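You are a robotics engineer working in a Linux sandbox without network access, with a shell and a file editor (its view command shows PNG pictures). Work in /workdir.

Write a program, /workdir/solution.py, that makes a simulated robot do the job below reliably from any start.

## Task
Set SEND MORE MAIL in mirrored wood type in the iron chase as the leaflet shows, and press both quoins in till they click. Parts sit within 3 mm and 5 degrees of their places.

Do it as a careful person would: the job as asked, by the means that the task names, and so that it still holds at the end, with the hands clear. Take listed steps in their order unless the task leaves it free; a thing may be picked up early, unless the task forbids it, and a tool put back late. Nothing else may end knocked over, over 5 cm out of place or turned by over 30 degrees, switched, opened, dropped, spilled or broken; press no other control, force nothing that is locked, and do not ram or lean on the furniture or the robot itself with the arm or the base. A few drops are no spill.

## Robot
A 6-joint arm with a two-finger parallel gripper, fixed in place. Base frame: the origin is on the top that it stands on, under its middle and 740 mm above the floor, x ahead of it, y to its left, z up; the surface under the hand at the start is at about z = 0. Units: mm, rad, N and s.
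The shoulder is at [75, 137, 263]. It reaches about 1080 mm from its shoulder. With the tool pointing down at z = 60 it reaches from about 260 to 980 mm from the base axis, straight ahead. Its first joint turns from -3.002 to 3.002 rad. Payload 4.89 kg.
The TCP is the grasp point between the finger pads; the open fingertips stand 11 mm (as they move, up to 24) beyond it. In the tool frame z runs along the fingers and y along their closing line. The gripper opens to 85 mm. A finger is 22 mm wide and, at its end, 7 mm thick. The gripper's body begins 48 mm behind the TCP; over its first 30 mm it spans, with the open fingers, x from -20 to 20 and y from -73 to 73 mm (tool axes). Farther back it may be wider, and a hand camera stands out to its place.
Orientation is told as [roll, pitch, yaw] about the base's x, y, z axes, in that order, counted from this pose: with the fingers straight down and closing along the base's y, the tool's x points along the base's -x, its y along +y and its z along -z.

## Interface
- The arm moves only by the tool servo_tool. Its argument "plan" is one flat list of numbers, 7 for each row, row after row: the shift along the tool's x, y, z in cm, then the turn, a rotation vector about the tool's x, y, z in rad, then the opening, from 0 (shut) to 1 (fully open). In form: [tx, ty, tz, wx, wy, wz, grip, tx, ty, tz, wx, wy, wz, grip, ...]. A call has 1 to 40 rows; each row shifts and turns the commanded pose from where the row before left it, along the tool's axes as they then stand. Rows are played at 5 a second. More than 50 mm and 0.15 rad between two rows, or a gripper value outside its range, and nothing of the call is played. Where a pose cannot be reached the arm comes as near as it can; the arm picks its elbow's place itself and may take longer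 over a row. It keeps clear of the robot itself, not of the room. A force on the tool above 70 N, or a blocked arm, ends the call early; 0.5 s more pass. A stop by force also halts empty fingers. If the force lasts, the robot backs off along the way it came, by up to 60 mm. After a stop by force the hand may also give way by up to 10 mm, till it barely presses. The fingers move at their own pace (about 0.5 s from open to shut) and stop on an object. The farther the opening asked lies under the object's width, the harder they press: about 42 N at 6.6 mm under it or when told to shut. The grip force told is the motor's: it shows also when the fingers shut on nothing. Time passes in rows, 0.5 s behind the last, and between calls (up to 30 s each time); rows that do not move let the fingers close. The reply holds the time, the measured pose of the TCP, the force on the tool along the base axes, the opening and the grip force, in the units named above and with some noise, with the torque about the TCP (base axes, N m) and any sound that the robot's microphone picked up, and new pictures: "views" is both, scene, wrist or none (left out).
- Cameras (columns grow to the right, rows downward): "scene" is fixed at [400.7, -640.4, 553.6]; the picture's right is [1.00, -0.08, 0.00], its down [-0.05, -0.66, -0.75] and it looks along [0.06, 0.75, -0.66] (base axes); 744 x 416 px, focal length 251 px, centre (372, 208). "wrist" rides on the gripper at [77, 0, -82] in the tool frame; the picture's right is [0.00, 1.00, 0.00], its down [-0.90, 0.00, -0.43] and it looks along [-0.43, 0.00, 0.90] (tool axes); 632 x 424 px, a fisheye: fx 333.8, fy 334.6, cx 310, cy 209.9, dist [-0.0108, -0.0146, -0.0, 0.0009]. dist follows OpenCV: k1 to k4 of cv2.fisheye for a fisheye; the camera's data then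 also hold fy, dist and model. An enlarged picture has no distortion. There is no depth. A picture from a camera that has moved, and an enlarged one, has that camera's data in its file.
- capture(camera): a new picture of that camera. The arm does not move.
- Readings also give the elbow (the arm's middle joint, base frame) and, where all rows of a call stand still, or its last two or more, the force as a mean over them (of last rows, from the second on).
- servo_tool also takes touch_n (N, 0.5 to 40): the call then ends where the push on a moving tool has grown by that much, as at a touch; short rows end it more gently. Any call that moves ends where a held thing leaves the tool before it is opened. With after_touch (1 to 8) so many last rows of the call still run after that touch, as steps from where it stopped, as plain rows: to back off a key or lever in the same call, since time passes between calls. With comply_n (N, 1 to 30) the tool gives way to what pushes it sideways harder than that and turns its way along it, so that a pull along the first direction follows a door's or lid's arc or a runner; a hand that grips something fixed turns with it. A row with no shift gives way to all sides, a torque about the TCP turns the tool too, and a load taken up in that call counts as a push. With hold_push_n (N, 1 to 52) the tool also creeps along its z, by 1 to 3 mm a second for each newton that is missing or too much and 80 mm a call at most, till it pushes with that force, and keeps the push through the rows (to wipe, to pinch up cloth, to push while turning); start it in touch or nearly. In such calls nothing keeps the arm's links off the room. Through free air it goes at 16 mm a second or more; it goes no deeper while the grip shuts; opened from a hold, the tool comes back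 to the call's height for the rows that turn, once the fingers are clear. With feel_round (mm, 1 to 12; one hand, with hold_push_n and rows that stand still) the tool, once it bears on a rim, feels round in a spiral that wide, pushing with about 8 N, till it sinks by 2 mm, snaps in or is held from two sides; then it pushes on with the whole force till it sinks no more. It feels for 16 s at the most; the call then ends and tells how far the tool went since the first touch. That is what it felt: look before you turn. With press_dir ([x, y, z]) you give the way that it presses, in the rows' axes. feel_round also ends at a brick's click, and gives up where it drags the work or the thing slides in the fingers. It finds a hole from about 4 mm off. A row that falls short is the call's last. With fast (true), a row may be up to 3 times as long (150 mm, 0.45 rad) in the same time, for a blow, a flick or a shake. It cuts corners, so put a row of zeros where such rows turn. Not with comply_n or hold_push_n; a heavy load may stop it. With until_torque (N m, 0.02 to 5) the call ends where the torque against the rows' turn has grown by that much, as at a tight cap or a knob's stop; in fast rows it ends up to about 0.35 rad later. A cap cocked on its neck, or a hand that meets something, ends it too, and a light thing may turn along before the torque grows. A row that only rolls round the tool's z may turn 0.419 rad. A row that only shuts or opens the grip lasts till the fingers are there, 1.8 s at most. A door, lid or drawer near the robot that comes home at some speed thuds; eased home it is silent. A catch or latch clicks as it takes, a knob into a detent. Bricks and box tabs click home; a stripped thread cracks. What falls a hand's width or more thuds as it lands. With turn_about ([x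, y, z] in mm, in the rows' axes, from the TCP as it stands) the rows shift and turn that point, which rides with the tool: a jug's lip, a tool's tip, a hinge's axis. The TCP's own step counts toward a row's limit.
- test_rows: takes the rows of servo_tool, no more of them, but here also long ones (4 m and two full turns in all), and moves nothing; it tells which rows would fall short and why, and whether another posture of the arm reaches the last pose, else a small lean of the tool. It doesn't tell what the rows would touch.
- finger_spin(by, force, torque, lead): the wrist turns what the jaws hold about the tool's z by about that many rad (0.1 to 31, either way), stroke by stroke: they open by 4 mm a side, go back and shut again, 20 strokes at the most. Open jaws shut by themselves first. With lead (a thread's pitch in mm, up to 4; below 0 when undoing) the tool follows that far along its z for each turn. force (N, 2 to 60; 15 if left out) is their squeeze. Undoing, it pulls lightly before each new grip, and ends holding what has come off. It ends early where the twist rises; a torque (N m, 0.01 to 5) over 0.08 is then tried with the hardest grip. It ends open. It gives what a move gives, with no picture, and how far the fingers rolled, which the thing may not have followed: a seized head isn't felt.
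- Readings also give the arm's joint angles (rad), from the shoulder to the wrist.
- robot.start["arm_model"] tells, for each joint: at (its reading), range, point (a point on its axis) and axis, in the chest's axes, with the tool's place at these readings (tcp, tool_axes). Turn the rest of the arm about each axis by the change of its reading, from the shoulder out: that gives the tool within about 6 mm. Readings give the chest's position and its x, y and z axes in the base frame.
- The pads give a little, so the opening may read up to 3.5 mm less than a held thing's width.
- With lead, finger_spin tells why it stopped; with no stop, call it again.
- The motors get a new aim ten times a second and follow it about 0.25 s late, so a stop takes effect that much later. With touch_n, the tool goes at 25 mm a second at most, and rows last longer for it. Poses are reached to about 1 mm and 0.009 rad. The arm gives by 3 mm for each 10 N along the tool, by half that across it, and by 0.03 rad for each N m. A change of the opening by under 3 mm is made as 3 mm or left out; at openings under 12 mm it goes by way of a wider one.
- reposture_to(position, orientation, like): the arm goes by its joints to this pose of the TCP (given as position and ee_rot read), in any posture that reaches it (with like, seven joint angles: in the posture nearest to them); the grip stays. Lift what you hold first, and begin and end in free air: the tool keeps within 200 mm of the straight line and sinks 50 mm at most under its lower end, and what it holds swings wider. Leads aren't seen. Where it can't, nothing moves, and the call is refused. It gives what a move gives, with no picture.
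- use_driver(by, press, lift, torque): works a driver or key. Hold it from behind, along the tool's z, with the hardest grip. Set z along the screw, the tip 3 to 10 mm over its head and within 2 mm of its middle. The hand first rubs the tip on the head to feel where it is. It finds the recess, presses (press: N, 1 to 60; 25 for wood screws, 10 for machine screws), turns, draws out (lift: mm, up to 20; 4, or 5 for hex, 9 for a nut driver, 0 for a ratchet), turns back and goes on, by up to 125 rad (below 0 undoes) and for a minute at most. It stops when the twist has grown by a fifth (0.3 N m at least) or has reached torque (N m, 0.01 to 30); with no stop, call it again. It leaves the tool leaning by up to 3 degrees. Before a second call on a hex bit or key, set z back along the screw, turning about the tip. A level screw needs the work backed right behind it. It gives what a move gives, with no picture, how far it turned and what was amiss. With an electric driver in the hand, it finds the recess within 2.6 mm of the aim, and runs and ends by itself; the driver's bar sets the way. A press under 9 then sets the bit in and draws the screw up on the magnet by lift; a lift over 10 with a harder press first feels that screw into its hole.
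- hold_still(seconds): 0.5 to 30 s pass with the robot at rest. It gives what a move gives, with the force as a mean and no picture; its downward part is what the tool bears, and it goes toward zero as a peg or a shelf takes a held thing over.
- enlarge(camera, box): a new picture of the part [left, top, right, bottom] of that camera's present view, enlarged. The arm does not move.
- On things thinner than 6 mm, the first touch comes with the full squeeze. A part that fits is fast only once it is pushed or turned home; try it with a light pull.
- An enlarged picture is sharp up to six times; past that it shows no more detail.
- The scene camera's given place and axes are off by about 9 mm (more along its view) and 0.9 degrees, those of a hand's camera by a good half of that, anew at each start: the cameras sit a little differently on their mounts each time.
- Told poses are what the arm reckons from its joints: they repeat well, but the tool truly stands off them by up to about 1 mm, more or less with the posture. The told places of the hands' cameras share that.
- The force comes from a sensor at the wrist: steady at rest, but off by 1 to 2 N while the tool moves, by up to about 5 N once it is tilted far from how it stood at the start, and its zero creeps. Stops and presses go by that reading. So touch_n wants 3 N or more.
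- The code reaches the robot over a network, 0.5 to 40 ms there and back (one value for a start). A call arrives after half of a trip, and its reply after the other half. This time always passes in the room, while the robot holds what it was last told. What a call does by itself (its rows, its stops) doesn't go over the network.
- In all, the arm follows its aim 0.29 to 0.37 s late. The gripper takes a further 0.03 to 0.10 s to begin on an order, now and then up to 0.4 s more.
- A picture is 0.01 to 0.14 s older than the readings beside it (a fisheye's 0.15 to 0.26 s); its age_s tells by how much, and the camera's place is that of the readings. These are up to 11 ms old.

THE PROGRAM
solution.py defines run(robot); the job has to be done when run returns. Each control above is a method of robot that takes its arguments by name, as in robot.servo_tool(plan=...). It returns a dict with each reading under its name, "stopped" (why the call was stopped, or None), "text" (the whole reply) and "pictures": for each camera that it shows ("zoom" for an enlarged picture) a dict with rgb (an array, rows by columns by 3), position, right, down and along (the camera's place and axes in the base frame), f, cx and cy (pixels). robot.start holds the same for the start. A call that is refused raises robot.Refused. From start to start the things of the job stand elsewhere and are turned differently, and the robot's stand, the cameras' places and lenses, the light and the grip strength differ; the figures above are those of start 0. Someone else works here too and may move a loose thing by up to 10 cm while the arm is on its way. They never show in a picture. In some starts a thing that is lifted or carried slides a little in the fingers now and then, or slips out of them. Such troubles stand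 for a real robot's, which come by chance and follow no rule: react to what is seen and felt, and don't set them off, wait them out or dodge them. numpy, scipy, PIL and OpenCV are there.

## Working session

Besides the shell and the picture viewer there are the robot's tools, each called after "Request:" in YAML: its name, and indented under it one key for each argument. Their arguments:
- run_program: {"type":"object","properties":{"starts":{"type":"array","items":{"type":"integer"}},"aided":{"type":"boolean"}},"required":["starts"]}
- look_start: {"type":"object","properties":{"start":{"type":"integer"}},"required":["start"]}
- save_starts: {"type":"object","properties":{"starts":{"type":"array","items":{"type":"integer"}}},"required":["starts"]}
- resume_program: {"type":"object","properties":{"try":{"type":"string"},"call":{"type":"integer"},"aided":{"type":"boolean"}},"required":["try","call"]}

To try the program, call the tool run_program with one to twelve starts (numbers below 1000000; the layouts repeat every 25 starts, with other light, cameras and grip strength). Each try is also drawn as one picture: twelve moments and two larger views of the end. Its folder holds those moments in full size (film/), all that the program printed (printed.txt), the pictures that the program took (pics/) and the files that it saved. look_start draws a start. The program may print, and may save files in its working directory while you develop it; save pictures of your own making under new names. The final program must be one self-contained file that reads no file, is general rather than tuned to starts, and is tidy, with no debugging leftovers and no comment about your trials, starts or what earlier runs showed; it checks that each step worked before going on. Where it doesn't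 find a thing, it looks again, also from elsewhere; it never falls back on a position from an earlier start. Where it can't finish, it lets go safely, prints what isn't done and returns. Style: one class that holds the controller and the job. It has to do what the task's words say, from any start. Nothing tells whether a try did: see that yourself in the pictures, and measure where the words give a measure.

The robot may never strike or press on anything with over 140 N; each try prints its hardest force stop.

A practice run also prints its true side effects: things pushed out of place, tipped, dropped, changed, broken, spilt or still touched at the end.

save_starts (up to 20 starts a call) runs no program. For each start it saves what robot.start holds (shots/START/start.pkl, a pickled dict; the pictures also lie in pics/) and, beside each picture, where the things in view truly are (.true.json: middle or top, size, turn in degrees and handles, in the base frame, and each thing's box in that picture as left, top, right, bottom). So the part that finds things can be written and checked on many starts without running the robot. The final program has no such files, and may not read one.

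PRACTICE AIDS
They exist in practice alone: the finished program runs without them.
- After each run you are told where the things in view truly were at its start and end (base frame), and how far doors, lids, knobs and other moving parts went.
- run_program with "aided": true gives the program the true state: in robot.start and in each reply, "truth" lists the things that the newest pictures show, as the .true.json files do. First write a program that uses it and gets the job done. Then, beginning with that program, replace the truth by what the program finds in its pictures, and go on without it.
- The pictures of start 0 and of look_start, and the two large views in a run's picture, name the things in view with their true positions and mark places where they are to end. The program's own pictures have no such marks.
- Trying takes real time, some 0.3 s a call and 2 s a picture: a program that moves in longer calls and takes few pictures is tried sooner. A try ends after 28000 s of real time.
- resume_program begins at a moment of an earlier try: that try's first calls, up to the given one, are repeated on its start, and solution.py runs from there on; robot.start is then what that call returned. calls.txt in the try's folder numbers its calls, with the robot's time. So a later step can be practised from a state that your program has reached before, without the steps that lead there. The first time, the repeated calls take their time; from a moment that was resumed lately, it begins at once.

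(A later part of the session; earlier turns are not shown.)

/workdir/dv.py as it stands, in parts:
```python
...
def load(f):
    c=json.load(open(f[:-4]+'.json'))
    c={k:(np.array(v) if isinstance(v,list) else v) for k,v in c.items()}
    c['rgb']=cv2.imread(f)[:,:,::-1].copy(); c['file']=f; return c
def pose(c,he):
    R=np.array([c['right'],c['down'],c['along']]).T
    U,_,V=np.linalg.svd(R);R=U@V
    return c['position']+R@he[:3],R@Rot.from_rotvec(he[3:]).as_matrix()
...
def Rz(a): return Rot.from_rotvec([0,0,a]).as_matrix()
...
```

View /workdir/v/a.png

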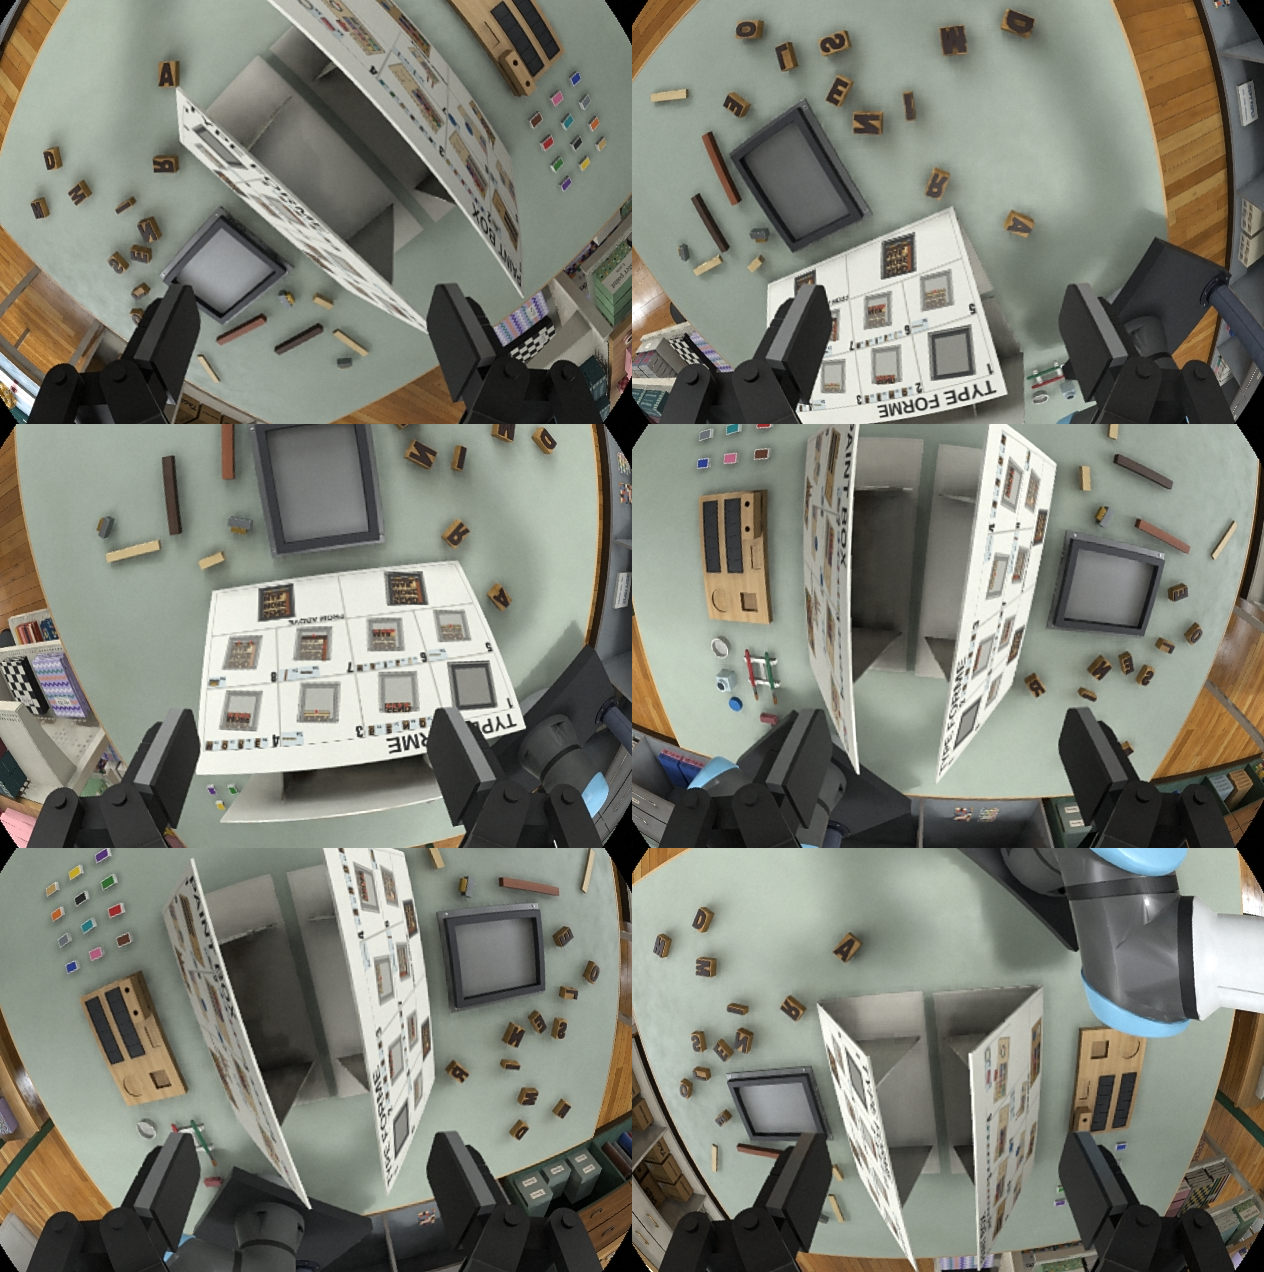

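View /workdir/v/b.png

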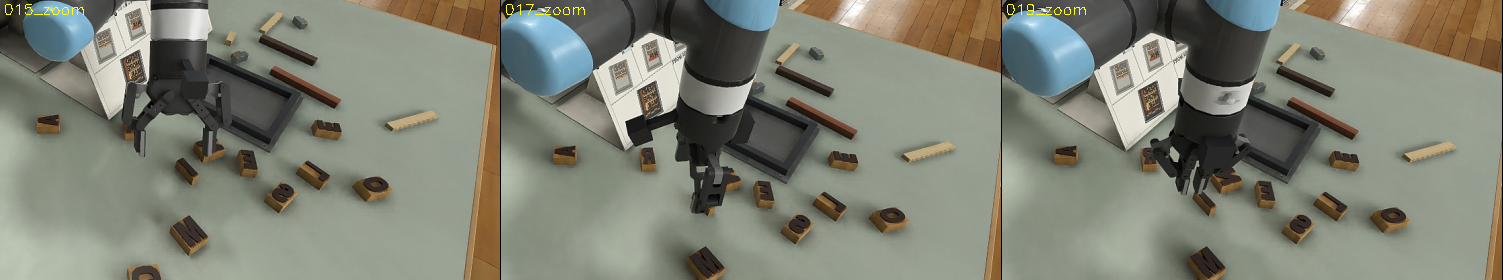

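```bash
cd /workdir; cat >> dv.py <<'E'
def ray(c,u,v,he):
    p,R=pose(c,he); x=(u-c['cx'])/c['f']; y=(v-c['cy'])/c.get('fy',c['f'])
    if 'dist' in c:
        t=np.hypot(x,y); th=t;k=c['dist']
        for _ in range(10): th=t/(1+k[0]*th**2+k[1]*th**4+k[2]*th**6+k[3]*th**8)
        d=np.array([np.sin(th)*x/t,np.sin(th)*y/t,np.cos(th)])
    else: d=np.array([x,y,1.]); d/=np.linalg.norm(d)
    return p,R@d
def tri(rays):
    A=sum(np.eye(3)-np.outer(d,d) for p,d in rays); b=sum((np.eye(3)-np.outer(d,d))@p for p,d in rays)
    X=np.linalg.solve(A,b); return X,[np.linalg.norm(np.cross(X-p,d)) for p,d in rays]
E
python3 - <<'E'
from dv import *
np.set_printoptions(suppress=True,precision=1)
he=np.array([-2.04,-3.59,5.02,.007,.0041,0])
L=lambda n:load(f'runs/011_start0/pics/{n:03d}_wrist.png')
pts={'TL':[(1,177,88),(2,375,394),(4,525,300),(5,306,357),(7,386,344),(8,235,208)],
'TR':[(1,424,331),(4,197,350)],'BL':[(2,322,207),(4,458,137),(8,185,157)],'BR':[(2,136,284),(4,213,167),(5,423,40)],
'PTL':[(5,226,350),(7,308,359),(8,339,205)],'PTR':[(1,521,293),(4,221,398),(7,194,11)]}
C=np.array([760.5,-81.8,0])
for k,v in pts.items():
    X,e=tri([ray(L(n),u,w,he) for n,u,w in v]); print(k,X,Rz(np.radians(45)).T@(X-C),np.array(e))
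def hit(n,u,v,z=0):
    p,d=ray(L(n),u,v,he); X=p+d*(z-p[2])/d[2]; return X, Rz(np.radians(45)).T@(X-C)
print('PBL',hit(8,411,139)); print('base plate',hit(8,290,143),hit(8,302,144))
print('robot plate',hit(2,1158-632,238,20),hit(2,1100-632,310,20),hit(2,1228-632,268,20),hit(8,1077-632,950-848,20))
print('quoin2',hit(4,105,526-424,12))
E
```

```text
TL [393.7 -19.6 259.2] [-215.4  303.3  259.2] [2.  4.2 2.5 1.3 4.  0.9]
TR [688.6 247.5 256.8] [182.  283.7 256.8] [21.7 21.7]
BL [ 498.  -126.5    7.3] [-217.2  154.     7.3] [3.6 0.7 3.4]
BR [798.7 165.5   1. ] [201.8 147.9   1. ] [0.6 0.7 1.3]
PTL [324.1  58.6 261.4] [-209.3  407.9  261.4] [1.6 1.8 1.4]
PTR [620.1 353.7 259.7] [208.7 407.2 259.7] [3.3 3.2 1.8]
PBL (array([220.1, 166. ,   0. ]), array([-206.9,  557.3,    0. ]))
base plate (array([364.6,  10.1,   0. ]), array([-214.9,  344.9,    0. ])) (array([352.9,  27.1,   0. ]), array([-211.2,  365.2,    0. ]))
robot plate (array([  94.4, -204.4,   20. ]), array([-557.7,  384.3,   20. ])) (array([122.7, -12.6,  20. ]), array([-402.1,  499.9,   20. ])) (array([-219.3, -206.6,   20. ]), array([-781. ,  604.5,   20. ])) (array([131.8, 158.1,  20. ]), array([-274.9,  614.2,   20. ]))
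quoin2 (array([1032.2,  172.8,   12. ]), array([372.2, -12.1,  12. ]))
```

```bash
cd /workdir
mkdir -p src; cat > src/00_head.py <<'E'
"""Set SEND MORE MAIL in the iron chase as the leaflet shows, and lock it with both quoins.

Lengths are in mm, angles in rad. The chase's frame has its origin on the table under the middle of
the chase, x along the lines of type and y towards the leaflet. A part's own axes are those it has
in the finished forme.
"""
from itertools import product
from types import SimpleNamespace as Record

import cv2
import numpy as np
from scipy.ndimage import gaussian_filter, map_coordinates, maximum_filter
from scipy.optimize import least_squares
from scipy.spatial.transform import Rotation

PI = np.pi
UP = np.array([0.0, 0.0, 1.0])
TOOL_DOWN = np.diag([-1.0, 1.0, -1.0])
FULL_OPENING = 85.0
PAD_HALF_WIDTH = 11.0
CAMERA_PLACE = np.array([77.0, 0.0, -82.0])
CAMERA_TILT = 0.445

# The arm: where its first two axes cross, its links, and the offsets of its wrist.
SHOULDER = np.array([60.0, 0.0, 263.0])
UPPER_ARM, FOREARM = 425.0, 392.0
WRIST_ASIDE, WRIST_LINK, TOOL_LENGTH = 134.0, 100.0, 242.0

# The chase: half sizes of its opening, frame and bed plate, and the heights of its bed and rim.
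INNER, OUTER, PLATE = np.array([66.5, 90.0]), np.array([80.2, 103.6]), np.array([92.5, 112.0])
BED, RIM = 6.0, 22.0

# The leaflet leans back on its stand, and another stand leans against it from behind.
STAND_HALF_WIDTH, STAND_HEIGHT, STAND_LEAN, STAND_DEPTH = 210.0, 260.0, 150.0, 410.0

E
cat > src/10_math.py <<'E'

def unit(v):
    return v / np.maximum(np.linalg.norm(v, axis=-1, keepdims=True), 1e-9)


def dot(a, b):
    return np.sum(a * b, axis=-1)


def wrap(angle):
    return (angle + PI) % (2 * PI) - PI


def heading(angle):
    return np.stack([np.cos(angle), np.sin(angle), np.zeros_like(angle, float)], axis=-1)


def turn(axis, angle):
    """Rotation matrices about a unit axis."""
    vector = np.asarray(axis, float) * np.asarray(angle, float)[..., None]
    return Rotation.from_rotvec(vector.reshape(-1, 3)).as_matrix().reshape(vector.shape + (3,))


def turn_vector(matrix):
    return Rotation.from_matrix(matrix).as_rotvec()


def spin(angle):
    return turn(UP, angle)


def tool_axes(camera_side, pitch=0.0):
    """The hand pointing down, its camera to the given side; a pitch tips the fingers that way."""
    yaw = np.arctan2(-camera_side[1], -camera_side[0])
    return spin(yaw) @ TOOL_DOWN @ turn([0, 1, 0], pitch)


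def tip_reach(opening):
    """How far the fingertips stand beyond the TCP."""
    return float(np.interp(opening, [0, 17, 30, 44, 60, 85], [24.1, 24.2, 23.6, 22.1, 19.2, 10.8]))


def corners(half):
    return np.array(list(product((-1, 1), repeat=3))) * half


def box_distance(points, centre, axes, half):
    """Signed distance from points to a box."""
    excess = np.abs((points - centre) @ axes) - half
    return np.linalg.norm(np.maximum(excess, 0), axis=-1) + np.minimum(excess.max(axis=-1), 0)


def posture(position, axes):
    """The arm's angles and joint places for tool poses, given singly or as arrays."""
    fingers = axes[..., 2]
    wrist = position - TOOL_LENGTH * fingers
    offset = wrist - SHOULDER
    radius = np.maximum(np.hypot(offset[..., 0], offset[..., 1]), WRIST_ASIDE)
    base = np.arctan2(offset[..., 1], offset[..., 0]) - np.arcsin(WRIST_ASIDE / radius)
    ahead, aside = heading(base), heading(base + PI / 2)
    link = unit(np.cross(fingers, aside))
    across = np.cross(link, fingers)
    out, height = dot(offset - WRIST_LINK * link, ahead), (offset - WRIST_LINK * link)[..., 2]
    span = np.maximum(np.hypot(out, height), 1.0)
    rise = np.arctan2(height, out) + np.arccos(
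        np.clip((UPPER_ARM ** 2 + span ** 2 - FOREARM ** 2) / (2 * UPPER_ARM * span), -1, 1))
    elbow = SHOULDER + UPPER_ARM * (np.cos(rise)[..., None] * ahead + np.sin(rise)[..., None] * UP)
    angles = np.stack([base, np.arctan2(link[..., 2], dot(link, ahead)), np.arcsin(dot(fingers, aside)),
                       np.arctan2(dot(np.cross(across, axes[..., 1]), fingers), dot(across, axes[..., 1]))], -1)
    works = ((span < UPPER_ARM + FOREARM - 6) & (span > 190) & (out > 120)
             & (np.abs(angles) < [2.85, 1.45, 1.25, 2.97]).all(axis=-1))
    return Record(angles=angles, works=works, span=span, elbow=elbow, wrist=wrist, link=link, aside=aside)


def axes_at(angles):
    """The tool's axes for the angles that posture() gives: base, outward lean, side lean, roll."""
    return (spin(angles[..., 0]) @ turn([0, -1, 0], angles[..., 1]) @ turn([1, 0, 0], angles[..., 2])
            @ TOOL_DOWN @ spin(angles[..., 3]))


def hand_balls(opening):
    """Balls (x, y, z, radius) in the tool frame that cover the fingers, and the rest of the hand."""
    tip, gap = tip_reach(opening), opening / 2
    fingers, body = [], [(0, 0, -60, 30), (0, 0, -95, 42), (-25, 0, -95, 30), (83, 0, -93, 24), (55, 0, -100, 18)]
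    for side in (-1, 1):
        fingers += [(x, side * (gap + 3.3), tip - 3.3, 3.6) for x in (-8.2, -4, 0, 4, 8.2)]
        fingers += [(x, side * (gap + 6.5), tip - back, 7) for x in (-4.5, 4.5) for back in (12, 20, 30)]
        body += [(0, side * (gap + 16), tip - 48, 14), (0, side * (gap / 2 + 35), -52, 20),
                 (0, side * (gap / 2 + 30), -72, 22)]
    return np.array(fingers, float), np.array(body, float)


def arm_balls(position, axes):
    """Centres and radii of balls that cover the arm's links for an array of tool poses."""
    arm = posture(position, axes)
    fingers, aside = axes[..., 2], arm.aside
    knuckle = arm.wrist - WRIST_LINK * arm.link
    links = [(SHOULDER + 138 * aside, arm.elbow + 138 * aside, 52, 14),
             (arm.elbow + 138 * aside, arm.elbow - 10 * aside, 60, 5),
             (arm.elbow + 7 * aside, knuckle - 127 * aside, 44, 13),
             (knuckle - 150 * aside, knuckle, 43, 6),
             (knuckle - 25 * arm.link, arm.wrist, 43, 5),
             (arm.wrist - 25 * fingers, position - 125 * fingers, 44, 6)]
    centres = [a + (b - a) * t for a, b, _, count in links for t in np.linspace(0, 1, count)]
    radii = [radius for _, _, radius, count in links for _ in range(count)]
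    return np.stack(centres, axis=-2), np.array(radii, float), arm.works


E
cat > src/20_vision_math.py <<'E'
def project(view, points):
    """Pixel indices (column, row) of points in a view."""
    local = (points - view.position) @ view.axes
    x, y, z = local[..., 0], local[..., 1], local[..., 2]
    if view.dist is None:
        scale = 1 / np.maximum(z, 1e-3)
    else:
        radius = np.maximum(np.hypot(x, y), 1e-9)
        angle = np.arctan2(radius, z)
        scale = angle * np.polyval(np.r_[view.dist[::-1], 1], angle ** 2) / radius
    return np.stack([view.fx * x * scale + view.cx - 0.5, view.fy * y * scale + view.cy - 0.5], axis=-1)


def sample(image, pixels):
    """Image values at pixel positions, linearly interpolated."""
    where = [pixels[..., 1], pixels[..., 0]]
    if image.ndim == 2:
        return map_coordinates(image, where, order=1, mode="nearest")
    return np.stack([map_coordinates(image[..., k], where, order=1, mode="nearest")
                     for k in range(image.shape[2])], axis=-1)


def is_seen(view, pixels):
    """Whether pixels lie in the picture and clear of the hand."""
    rows, columns = view.free.shape
    u, v = np.rint(pixels[..., 0]), np.rint(pixels[..., 1])
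    inside = (u >= 1) & (u < columns - 1) & (v >= 1) & (v < rows - 1)
    return inside & view.free[np.clip(v, 0, rows - 1).astype(int), np.clip(u, 0, columns - 1).astype(int)]


def level_grid(centre, yaw, size, step):
    """Points of a level rectangle; columns run along its x axis, rows along its y axis."""
    x, y = np.meshgrid(*[(np.arange(n) - (n - 1) / 2) * step for n in np.rint(np.array(size) / step).astype(int)])
    return np.asarray(centre, float) + x[..., None] * heading(yaw) + y[..., None] * heading(yaw + PI / 2)


def rectify(view, grid):
    """The view's colours on a grid of points, and where these are seen."""
    pixels = project(view, grid)
    seen = is_seen(view, pixels)
    pixels = np.clip(pixels, -10, 5000).astype(np.float32)
    return cv2.remap(view.rgb, pixels, None, cv2.INTER_LINEAR, borderMode=cv2.BORDER_REPLICATE), seen


def log_grey(rgb):
    return np.log(rgb.mean(axis=-1) + 8).astype(np.float32)


def chase_candidates(view, centre, size, step, yaws):
    """Places where a view shows a dark frame of the chase's size: (score, centre, yaw), best first."""
    found = []
    middle = (INNER + OUTER) / 2
    for yaw in yaws:
        grid = level_grid([centre[0], centre[1], 16], yaw, (size, size), step)
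        rgb, seen = rectify(view, grid)
        grey, sides = log_grey(rgb), []
        for axis in (0, 1):
            window = [max(1, int(6 / step))] * 2
            window[1 - axis] = int(1.8 * INNER[1 - axis] / step)
            band = cv2.blur(grey, tuple(window))
            band[cv2.blur(seen.astype(np.float32), tuple(window)) < 0.7] = np.nan
            for sign in (-1, 1):
                on, inside, outside = (np.roll(band, -sign * round((middle[axis] + shift) / step), 1 - axis)
                                       for shift in (0, -22, 22))
                sides.append(np.clip(np.nan_to_num(np.minimum(inside, outside) - on), -1, 0.6))
        score = (np.mean(sides, axis=0) + np.min(sides, axis=0)) / 2
        score = cv2.GaussianBlur(score, (0, 0), 1.0)
        peaks = np.argwhere((score == maximum_filter(score, int(60 / step))) & (score > 0.05))
        found += [(float(score[r, c]), grid[r, c] * [1, 1, 0], yaw) for r, c in peaks]
    kept = []
    for candidate in sorted(found, key=lambda c: -c[0]):
        if all(np.linalg.norm(candidate[1] - other[1]) > 60 for other in kept):
            kept.append(candidate)
    return kept


def chase_edges(eye):
    """The dark frame's outlines as seen from a place in the chase's frame: points and outward normals."""
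    points, normals = [], []
    for axis, sign in product((0, 1), (-1, 1)):
        offset = sign * eye[axis]
        for half, outwards, beyond in ((OUTER, 1, offset > OUTER[axis]), (INNER, -1, offset < INNER[axis])):
            line = np.zeros((21, 3))
            line[:, axis] = sign * half[axis]
            line[:, 1 - axis] = np.linspace(-0.85, 0.85, 21) * INNER[1 - axis]
            line[:, 2] = BED if beyond else RIM
            if not beyond:
                line[:, axis] -= sign * outwards * 0.15
                line[:, 2] -= 0.15
            points.append(line)
            normals.append(np.tile(np.eye(3)[axis] * sign * outwards, (21, 1)))
    return np.concatenate(points), np.concatenate(normals)


def edge_pixels(view, image, points, normals, reach):
    """Where the image rises most steeply along each normal, and which of these places count."""
    shifts = np.linspace(-reach, reach, 41)
    pixels = project(view, points[:, None] + shifts[:, None] * normals[:, None])
    slope = gaussian_filter(sample(image, pixels), (0, 1.5), order=(0, 1), mode="nearest")
    best = np.clip(slope.argmax(axis=1), 1, 39)
    before, peak, after = (slope[np.arange(len(best)), best + k] for k in (-1, 0, 1))
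    fraction = np.clip((after - before) / np.maximum(2 * (2 * peak - before - after), 1e-9), -0.5, 0.5)
    shift = shifts[best] + fraction * (shifts[1] - shifts[0])
    good = is_seen(view, pixels).all(axis=1) & (best > 1) & (best < 39) & (peak > 0.15 * np.median(peak))
    return project(view, points + shift[:, None] * normals), good


def edge_misfit(view, points, normals, pixels):
    """How far found edge pixels lie from the edges through these points, in mm along the normals."""
    here = project(view, points)
    along = unit(project(view, points + np.cross(UP, normals)) - here)
    across = np.stack([-along[:, 1], along[:, 0]], axis=-1)
    return dot(pixels - here, across) / dot(project(view, points + normals) - here, across)


E
cat > src/30_class.py <<'E'
class Compositor:
    """Drives the robot, and sets the forme with it."""

    def __init__(self, robot):
        self.robot = robot
        self.reading = robot.start
        self.position, self.axes = self.measured()      # the pose that the arm was last told
        self.opening = FULL_OPENING                     # the opening that the fingers were last told
        self.mount = np.zeros(6)                        # how the hand camera sits off its given place
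        self.table = 0.0
        self.chase = None
        self.stand = None
        self.parts = []
        self.load = None

    # ------------------------------------------------------------------ moving

    def measured(self):
        axes = Rotation.from_euler("xyz", self.reading["ee_rot"]).as_matrix() @ TOOL_DOWN
        return np.array(self.reading["position"], float), axes

    def rows(self, positions, axes):
        """The plan rows that lead from the present pose through the given ones."""
        from_positions = np.concatenate([[self.position], positions[:-1]])
        from_axes = np.concatenate([[self.axes], axes[:-1]])
        shifts = np.einsum("nji,nj->ni", from_axes, positions - from_positions) / 10
        turns = turn_vector(from_axes.transpose(0, 2, 1) @ axes)
        return np.column_stack([shifts, turns, np.full(len(shifts), self.opening / FULL_OPENING)])

    def play(self, positions, axes, **options):
        """Moves through the poses. Returns why the arm stopped early, or None."""
        for first in range(0, len(positions), 40):
            leg, leg_axes = positions[first:first + 40], axes[first:first + 40]
            self.reading = self.robot.servo_tool(plan=self.rows(leg, leg_axes).ravel().tolist(), **options)
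            position, measured_axes = self.measured()
            stopped = self.reading["stopped"]
            if not stopped:
                error, twist = position - leg[-1], turn_vector(measured_axes @ leg_axes[-1].T)
                trust = 1.0 if np.linalg.norm(error) > 1.6 else 0.3 * (np.linalg.norm(leg[-1] - self.position) > 12)
                self.position = leg[-1] + trust * error
                self.axes = measured_axes if np.linalg.norm(twist) > 0.014 else leg_axes[-1]
            elif "row's line" in stopped and np.allclose(leg_axes, self.axes):
                way = unit(leg[-1] - self.position)
                self.position = self.position + way * dot(position - self.position, way)
                return stopped
            else:
                self.position, self.axes = position, measured_axes
                return stopped
        return None

    def line(self, position, axes=None, step=40.0):
        """Poses on a straight line from the present one."""
        vector = turn_vector((self.axes if axes is None else axes) @ self.axes.T)
        angle = np.linalg.norm(vector)
        count = int(max(1, np.ceil(np.linalg.norm(position - self.position) / step), np.ceil(angle / 0.12)))
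        t = np.arange(1, count + 1) / count
        return self.position + t[:, None] * (position - self.position), turn(unit(vector), t * angle) @ self.axes

    def move(self, position, axes=None, step=40.0, **options):
        return self.play(*self.line(position, axes, step), **options)

    def rest(self, rows=1):
        return self.play(np.tile(self.position, (rows, 1)), np.tile(self.axes, (rows, 1, 1)))

    def touch(self, shift, force=3.0):
        """Goes slowly by the shift till something is felt. Returns whether it was."""
        return self.move(self.position + shift, step=2.0, touch_n=force) is not None

    def set_opening(self, opening):
        if opening != self.opening:
            self.opening = opening
            self.rest()

    @staticmethod
    def sweep(start, end):
        """Poses between two (position, axes) pairs, turning the wrist's joints evenly."""
        first, last = posture(*start).angles, posture(*end).angles
        count = int(max(1, np.ceil(np.linalg.norm(end[0] - start[0]) / 40),
                        np.ceil((np.abs(last - first)[1:3].sum()
                                 + abs((last - first) @ [1, 0, 0, -1]) + 0.5 * abs(last[0] - first[0])) / 0.13)))
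        t = np.arange(1, count + 1)[:, None] / count
        return start[0] + t * (end[0] - start[0]), axes_at(first + t * (last - first))

    def stand_distance(self, points):
        """Distance from points to the ridge that the two leaflet stands form."""
        if self.stand is None:
            return points[..., 2] - STAND_HEIGHT
        local = (points - self.stand.centre) @ self.stand.axes
        y, z = np.minimum(local[..., 1], STAND_DEPTH - local[..., 1]), local[..., 2]
        slope = unit(np.array([STAND_LEAN, STAND_HEIGHT]))
        off = z * slope[0] - y * slope[1]
        past = y * slope[0] + z * slope[1] - np.hypot(STAND_LEAN, STAND_HEIGHT)
        profile = np.where((past > 0) & (y < STAND_LEAN), np.hypot(y - STAND_LEAN, z - STAND_HEIGHT),
                           np.maximum(off, z - STAND_HEIGHT))
        beside = np.abs(local[..., 0]) - STAND_HALF_WIDTH
        return np.hypot(np.maximum(profile, 0), np.maximum(beside, 0)) + np.minimum(np.maximum(profile, beside), 0)

E
cat > src/99_tail.py <<'E'
E
cat > build.sh <<'E'
#!/bin/bash
cat src/[0-9]*.py > main.py; cat main.py $1 > solution.py
E
chmod +x build.sh; ./build.sh; cat > t1.py <<'E'
import pickle,time,numpy as np,main as m
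from main import *
np.set_printoptions(suppress=True,precision=2)
def mk(p):
    return Record(rgb=p['rgb'].astype(np.float32),position=p['position'],axes=np.array([p['right'],p['down'],p['along']]).T,fx=p['f'],fy=p.get('fy',p['f']),cx=p['cx'],cy=p['cy'],dist=p.get('dist'),free=np.ones(p['rgb'].shape[:2],bool))
for s in range(12):
    d=pickle.load(open(f'shots/{s}/start.pkl','rb'))
    for c in ('scene','wrist'):
        t=time.time();r=chase_candidates(mk(d['pictures'][c]),[350,0],2000,4,np.arange(0,PI,PI/30))
        print(s,c,[(round(a,2),b[:2].round().tolist(),round(np.degrees(y))) for a,b,y in r[:3]],round(time.time()-t,1))
# check collision model with run 010
j=Compositor(Record(start=d)); j.stand=Record(centre=np.array([648.3,19.5,0]),axes=spin(np.radians(44.3)))
for p in ([1042.3,-179.4,76.6],[1060.1,-181.9,69.4]):
    R=tool_axes(heading(np.radians(13.)),PI/4); c,r,w=arm_balls(np.array([p]),R[None]); dd=j.stand_distance(c)-r; print(dd.min(),dd.argmin(),posture(np.array(p),R).angles)
E
python3 t1.py
```

```text
0 scene [(0.31, [757.0, -72.0], 42), (0.15, [899.0, -4.0], 36), (0.13, [835.0, -124.0], 120)] 1.0
0 wrist [(0.19, [762.0, -78.0], 42), (0.13, [637.0, -141.0], 120), (0.12, [941.0, 603.0], 60)] 1.0
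1 scene [(0.22, [670.0, -32.0], 54), (0.14, [182.0, 1112.0], 126), (0.14, [267.0, 1173.0], 36)] 1.0
1 wrist [(0.12, [625.0, 273.0], 54), (0.1, [749.0, 192.0], 54), (0.09, [330.0, 635.0], 144)] 1.1
2 scene [(0.25, [739.0, -79.0], 48), (0.12, [224.0, 395.0], 144), (0.12, [62.0, 142.0], 162)] 0.9
2 wrist [(0.1, [891.0, 296.0], 156), (0.1, [740.0, -80.0], 60), (0.1, [1082.0, -609.0], 54)] 1.0
3 scene [(0.28, [674.0, -82.0], 42), (0.17, [1010.0, 633.0], 174), (0.13, [393.0, 346.0], 12)] 0.9
3 wrist [(0.37, [680.0, -73.0], 48), (0.14, [758.0, 52.0], 42), (0.13, [798.0, -190.0], 144)] 1.0
4 scene [(0.34, [352.0, -458.0], 90), (0.17, [141.0, 244.0], 12), (0.13, [384.0, -630.0], 0)] 0.9
4 wrist [(0.4, [334.0, -479.0], 84), (0.12, [296.0, -656.0], 54), (0.11, [336.0, -550.0], 90)] 0.9
5 scene [(0.29, [655.0, 35.0], 42), (0.14, [1013.0, 704.0], 78), (0.11, [225.0, 1230.0], 132)] 0.9
5 wrist [(0.33, [646.0, 32.0], 48), (0.13, [791.0, -63.0], 132), (0.1, [1001.0, 804.0], 114)] 1.0
6 scene [(0.35, [703.0, -95.0], 48), (0.17, [621.0, -252.0], 138), (0.12, [1548.0, -248.0], 24)] 1.0
6 wrist [(0.33, [685.0, -73.0], 48), (0.13, [606.0, -224.0], 150), (0.12, [1043.0, 671.0], 48)] 1.1
7 scene [(0.41, [643.0, -30.0], 132), (0.13, [592.0, 150.0], 0), (0.12, [1756.0, -77.0], 132)] 0.9
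7 wrist [(0.32, [640.0, -6.0], 144), (0.11, [683.0, 505.0], 48), (0.1, [718.0, 710.0], 138)] 1.0
8 scene [(0.4, [689.0, -69.0], 42), (0.13, [640.0, -22.0], 48), (0.1, [584.0, 66.0], 150)] 0.9
8 wrist [(0.4, [680.0, -82.0], 42), (0.09, [792.0, -207.0], 150), (0.09, [688.0, 115.0], 162)] 1.1
9 scene [(0.25, [430.0, -553.0], 6), (0.08, [-92.0, -745.0], 150), (0.08, [-74.0, -686.0], 42)] 0.9
9 wrist [(0.32, [420.0, -542.0], 0), (0.13, [417.0, -604.0], 174), (0.08, [273.0, -473.0], 6)] 1.0
10 scene [(0.39, [653.0, -64.0], 42), (0.12, [390.0, 221.0], 108), (0.12, [42.0, -71.0], 6)] 0.9
10 wrist [(0.13, [651.0, -44.0], 42), (0.09, [1020.0, -29.0], 132), (0.09, [762.0, 83.0], 132)] 1.0
11 scene [(0.28, [334.0, -482.0], 96), (0.1, [936.0, -431.0], 6), (0.1, [934.0, -236.0], 174)] 0.9
11 wrist [(0.18, [344.0, -456.0], 84), (0.1, [309.0, -624.0], 12), (0.09, [889.0, -291.0], 96)] 1.0
8.759937380500325 6 [-0.42  0.67  0.44  2.65]
-4.629039314254747 7 [-0.41  0.68  0.44  2.66]
```

```bash
cd /workdir; ls; cat build.sh; wc -l src/*; cat src/00_head.py src/10_math.py
```

```text
build.sh
dv.py
fit0.py
he0.npy
lib0.py
lib1.py
main.py
mont.py
pics
q.py
runs
shots
solution.py
src
start0
t1.py
v
#!/bin/bash
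cat src/[0-9]*.py > main.py; cat main.py $1 > solution.py
   35 src/00_head.py
  108 src/10_math.py
  115 src/20_vision_math.py
   97 src/30_class.py
    0 src/99_tail.py
  355 total
"""Set SEND MORE MAIL in the iron chase as the leaflet shows, and lock it with both quoins.

Lengths are in mm, angles in rad. The chase's frame has its origin on the table under the middle of
the chase, x along the lines of type and y towards the leaflet. A part's own axes are those it has
in the finished forme.
"""
from itertools import product
from types import SimpleNamespace as Record

import cv2
import numpy as np
from scipy.ndimage import gaussian_filter, map_coordinates, maximum_filter
from scipy.optimize import least_squares
from scipy.spatial.transform import Rotation

PI = np.pi
UP = np.array([0.0, 0.0, 1.0])
TOOL_DOWN = np.diag([-1.0, 1.0, -1.0])
FULL_OPENING = 85.0
PAD_HALF_WIDTH = 11.0
CAMERA_PLACE = np.array([77.0, 0.0, -82.0])
CAMERA_TILT = 0.445

# The arm: where its first two axes cross, its links, and the offsets of its wrist.
SHOULDER = np.array([60.0, 0.0, 263.0])
UPPER_ARM, FOREARM = 425.0, 392.0
WRIST_ASIDE, WRIST_LINK, TOOL_LENGTH = 134.0, 100.0, 242.0

# The chase: half sizes of its opening, frame and bed plate, and the heights of its bed and rim.
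INNER, OUTER, PLATE = np.array([66.5, 90.0]), np.array([80.2, 103.6]), np.array([92.5, 112.0])
BED, RIM = 6.0, 22.0

# The leaflet leans back on its stand, and another stand leans against it from behind.
STAND_HALF_WIDTH, STAND_HEIGHT, STAND_LEAN, STAND_DEPTH = 210.0, 260.0, 150.0, 410.0


def unit(v):
    return v / np.maximum(np.linalg.norm(v, axis=-1, keepdims=True), 1e-9)


def dot(a, b):
    return np.sum(a * b, axis=-1)


def wrap(angle):
    return (angle + PI) % (2 * PI) - PI


def heading(angle):
    return np.stack([np.cos(angle), np.sin(angle), np.zeros_like(angle, float)], axis=-1)


def turn(axis, angle):
    """Rotation matrices about a unit axis."""
    vector = np.asarray(axis, float) * np.asarray(angle, float)[..., None]
    return Rotation.from_rotvec(vector.reshape(-1, 3)).as_matrix().reshape(vector.shape + (3,))


def turn_vector(matrix):
    return Rotation.from_matrix(matrix).as_rotvec()


def spin(angle):
    return turn(UP, angle)


def tool_axes(camera_side, pitch=0.0):
    """The hand pointing down, its camera to the given side; a pitch tips the fingers that way."""
    yaw = np.arctan2(-camera_side[1], -camera_side[0])
    return spin(yaw) @ TOOL_DOWN @ turn([0, 1, 0], pitch)


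def tip_reach(opening):
    """How far the fingertips stand beyond the TCP."""
    return float(np.interp(opening, [0, 17, 30, 44, 60, 85], [24.1, 24.2, 23.6, 22.1, 19.2, 10.8]))


def corners(half):
    return np.array(list(product((-1, 1), repeat=3))) * half


def box_distance(points, centre, axes, half):
    """Signed distance from points to a box."""
    excess = np.abs((points - centre) @ axes) - half
    return np.linalg.norm(np.maximum(excess, 0), axis=-1) + np.minimum(excess.max(axis=-1), 0)


def posture(position, axes):
    """The arm's angles and joint places for tool poses, given singly or as arrays."""
    fingers = axes[..., 2]
    wrist = position - TOOL_LENGTH * fingers
    offset = wrist - SHOULDER
    radius = np.maximum(np.hypot(offset[..., 0], offset[..., 1]), WRIST_ASIDE)
    base = np.arctan2(offset[..., 1], offset[..., 0]) - np.arcsin(WRIST_ASIDE / radius)
    ahead, aside = heading(base), heading(base + PI / 2)
    link = unit(np.cross(fingers, aside))
    across = np.cross(link, fingers)
    out, height = dot(offset - WRIST_LINK * link, ahead), (offset - WRIST_LINK * link)[..., 2]
    span = np.maximum(np.hypot(out, height), 1.0)
    rise = np.arctan2(height, out) + np.arccos(
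        np.clip((UPPER_ARM ** 2 + span ** 2 - FOREARM ** 2) / (2 * UPPER_ARM * span), -1, 1))
    elbow = SHOULDER + UPPER_ARM * (np.cos(rise)[..., None] * ahead + np.sin(rise)[..., None] * UP)
    angles = np.stack([base, np.arctan2(link[..., 2], dot(link, ahead)), np.arcsin(dot(fingers, aside)),
                       np.arctan2(dot(np.cross(across, axes[..., 1]), fingers), dot(across, axes[..., 1]))], -1)
    works = ((span < UPPER_ARM + FOREARM - 6) & (span > 190) & (out > 120)
             & (np.abs(angles) < [2.85, 1.45, 1.25, 2.97]).all(axis=-1))
    return Record(angles=angles, works=works, span=span, elbow=elbow, wrist=wrist, link=link, aside=aside)


def axes_at(angles):
    """The tool's axes for the angles that posture() gives: base, outward lean, side lean, roll."""
    return (spin(angles[..., 0]) @ turn([0, -1, 0], angles[..., 1]) @ turn([1, 0, 0], angles[..., 2])
            @ TOOL_DOWN @ spin(angles[..., 3]))


def hand_balls(opening):
    """Balls (x, y, z, radius) in the tool frame that cover the fingers, and the rest of the hand."""
    tip, gap = tip_reach(opening), opening / 2
    fingers, body = [], [(0, 0, -60, 30), (0, 0, -95, 42), (-25, 0, -95, 30), (83, 0, -93, 24), (55, 0, -100, 18)]
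    for side in (-1, 1):
        fingers += [(x, side * (gap + 3.3), tip - 3.3, 3.6) for x in (-8.2, -4, 0, 4, 8.2)]
        fingers += [(x, side * (gap + 6.5), tip - back, 7) for x in (-4.5, 4.5) for back in (12, 20, 30)]
        body += [(0, side * (gap + 16), tip - 48, 14), (0, side * (gap / 2 + 35), -52, 20),
                 (0, side * (gap / 2 + 30), -72, 22)]
    return np.array(fingers, float), np.array(body, float)


def arm_balls(position, axes):
    """Centres and radii of balls that cover the arm's links for an array of tool poses."""
    arm = posture(position, axes)
    fingers, aside = axes[..., 2], arm.aside
    knuckle = arm.wrist - WRIST_LINK * arm.link
    links = [(SHOULDER + 138 * aside, arm.elbow + 138 * aside, 52, 14),
             (arm.elbow + 138 * aside, arm.elbow - 10 * aside, 60, 5),
             (arm.elbow + 7 * aside, knuckle - 127 * aside, 44, 13),
             (knuckle - 150 * aside, knuckle, 43, 6),
             (knuckle - 25 * arm.link, arm.wrist, 43, 5),
             (arm.wrist - 25 * fingers, position - 125 * fingers, 44, 6)]
    centres = [a + (b - a) * t for a, b, _, count in links for t in np.linspace(0, 1, count)]
    radii = [radius for _, _, radius, count in links for _ in range(count)]
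    return np.stack(centres, axis=-2), np.array(radii, float), arm.works
```

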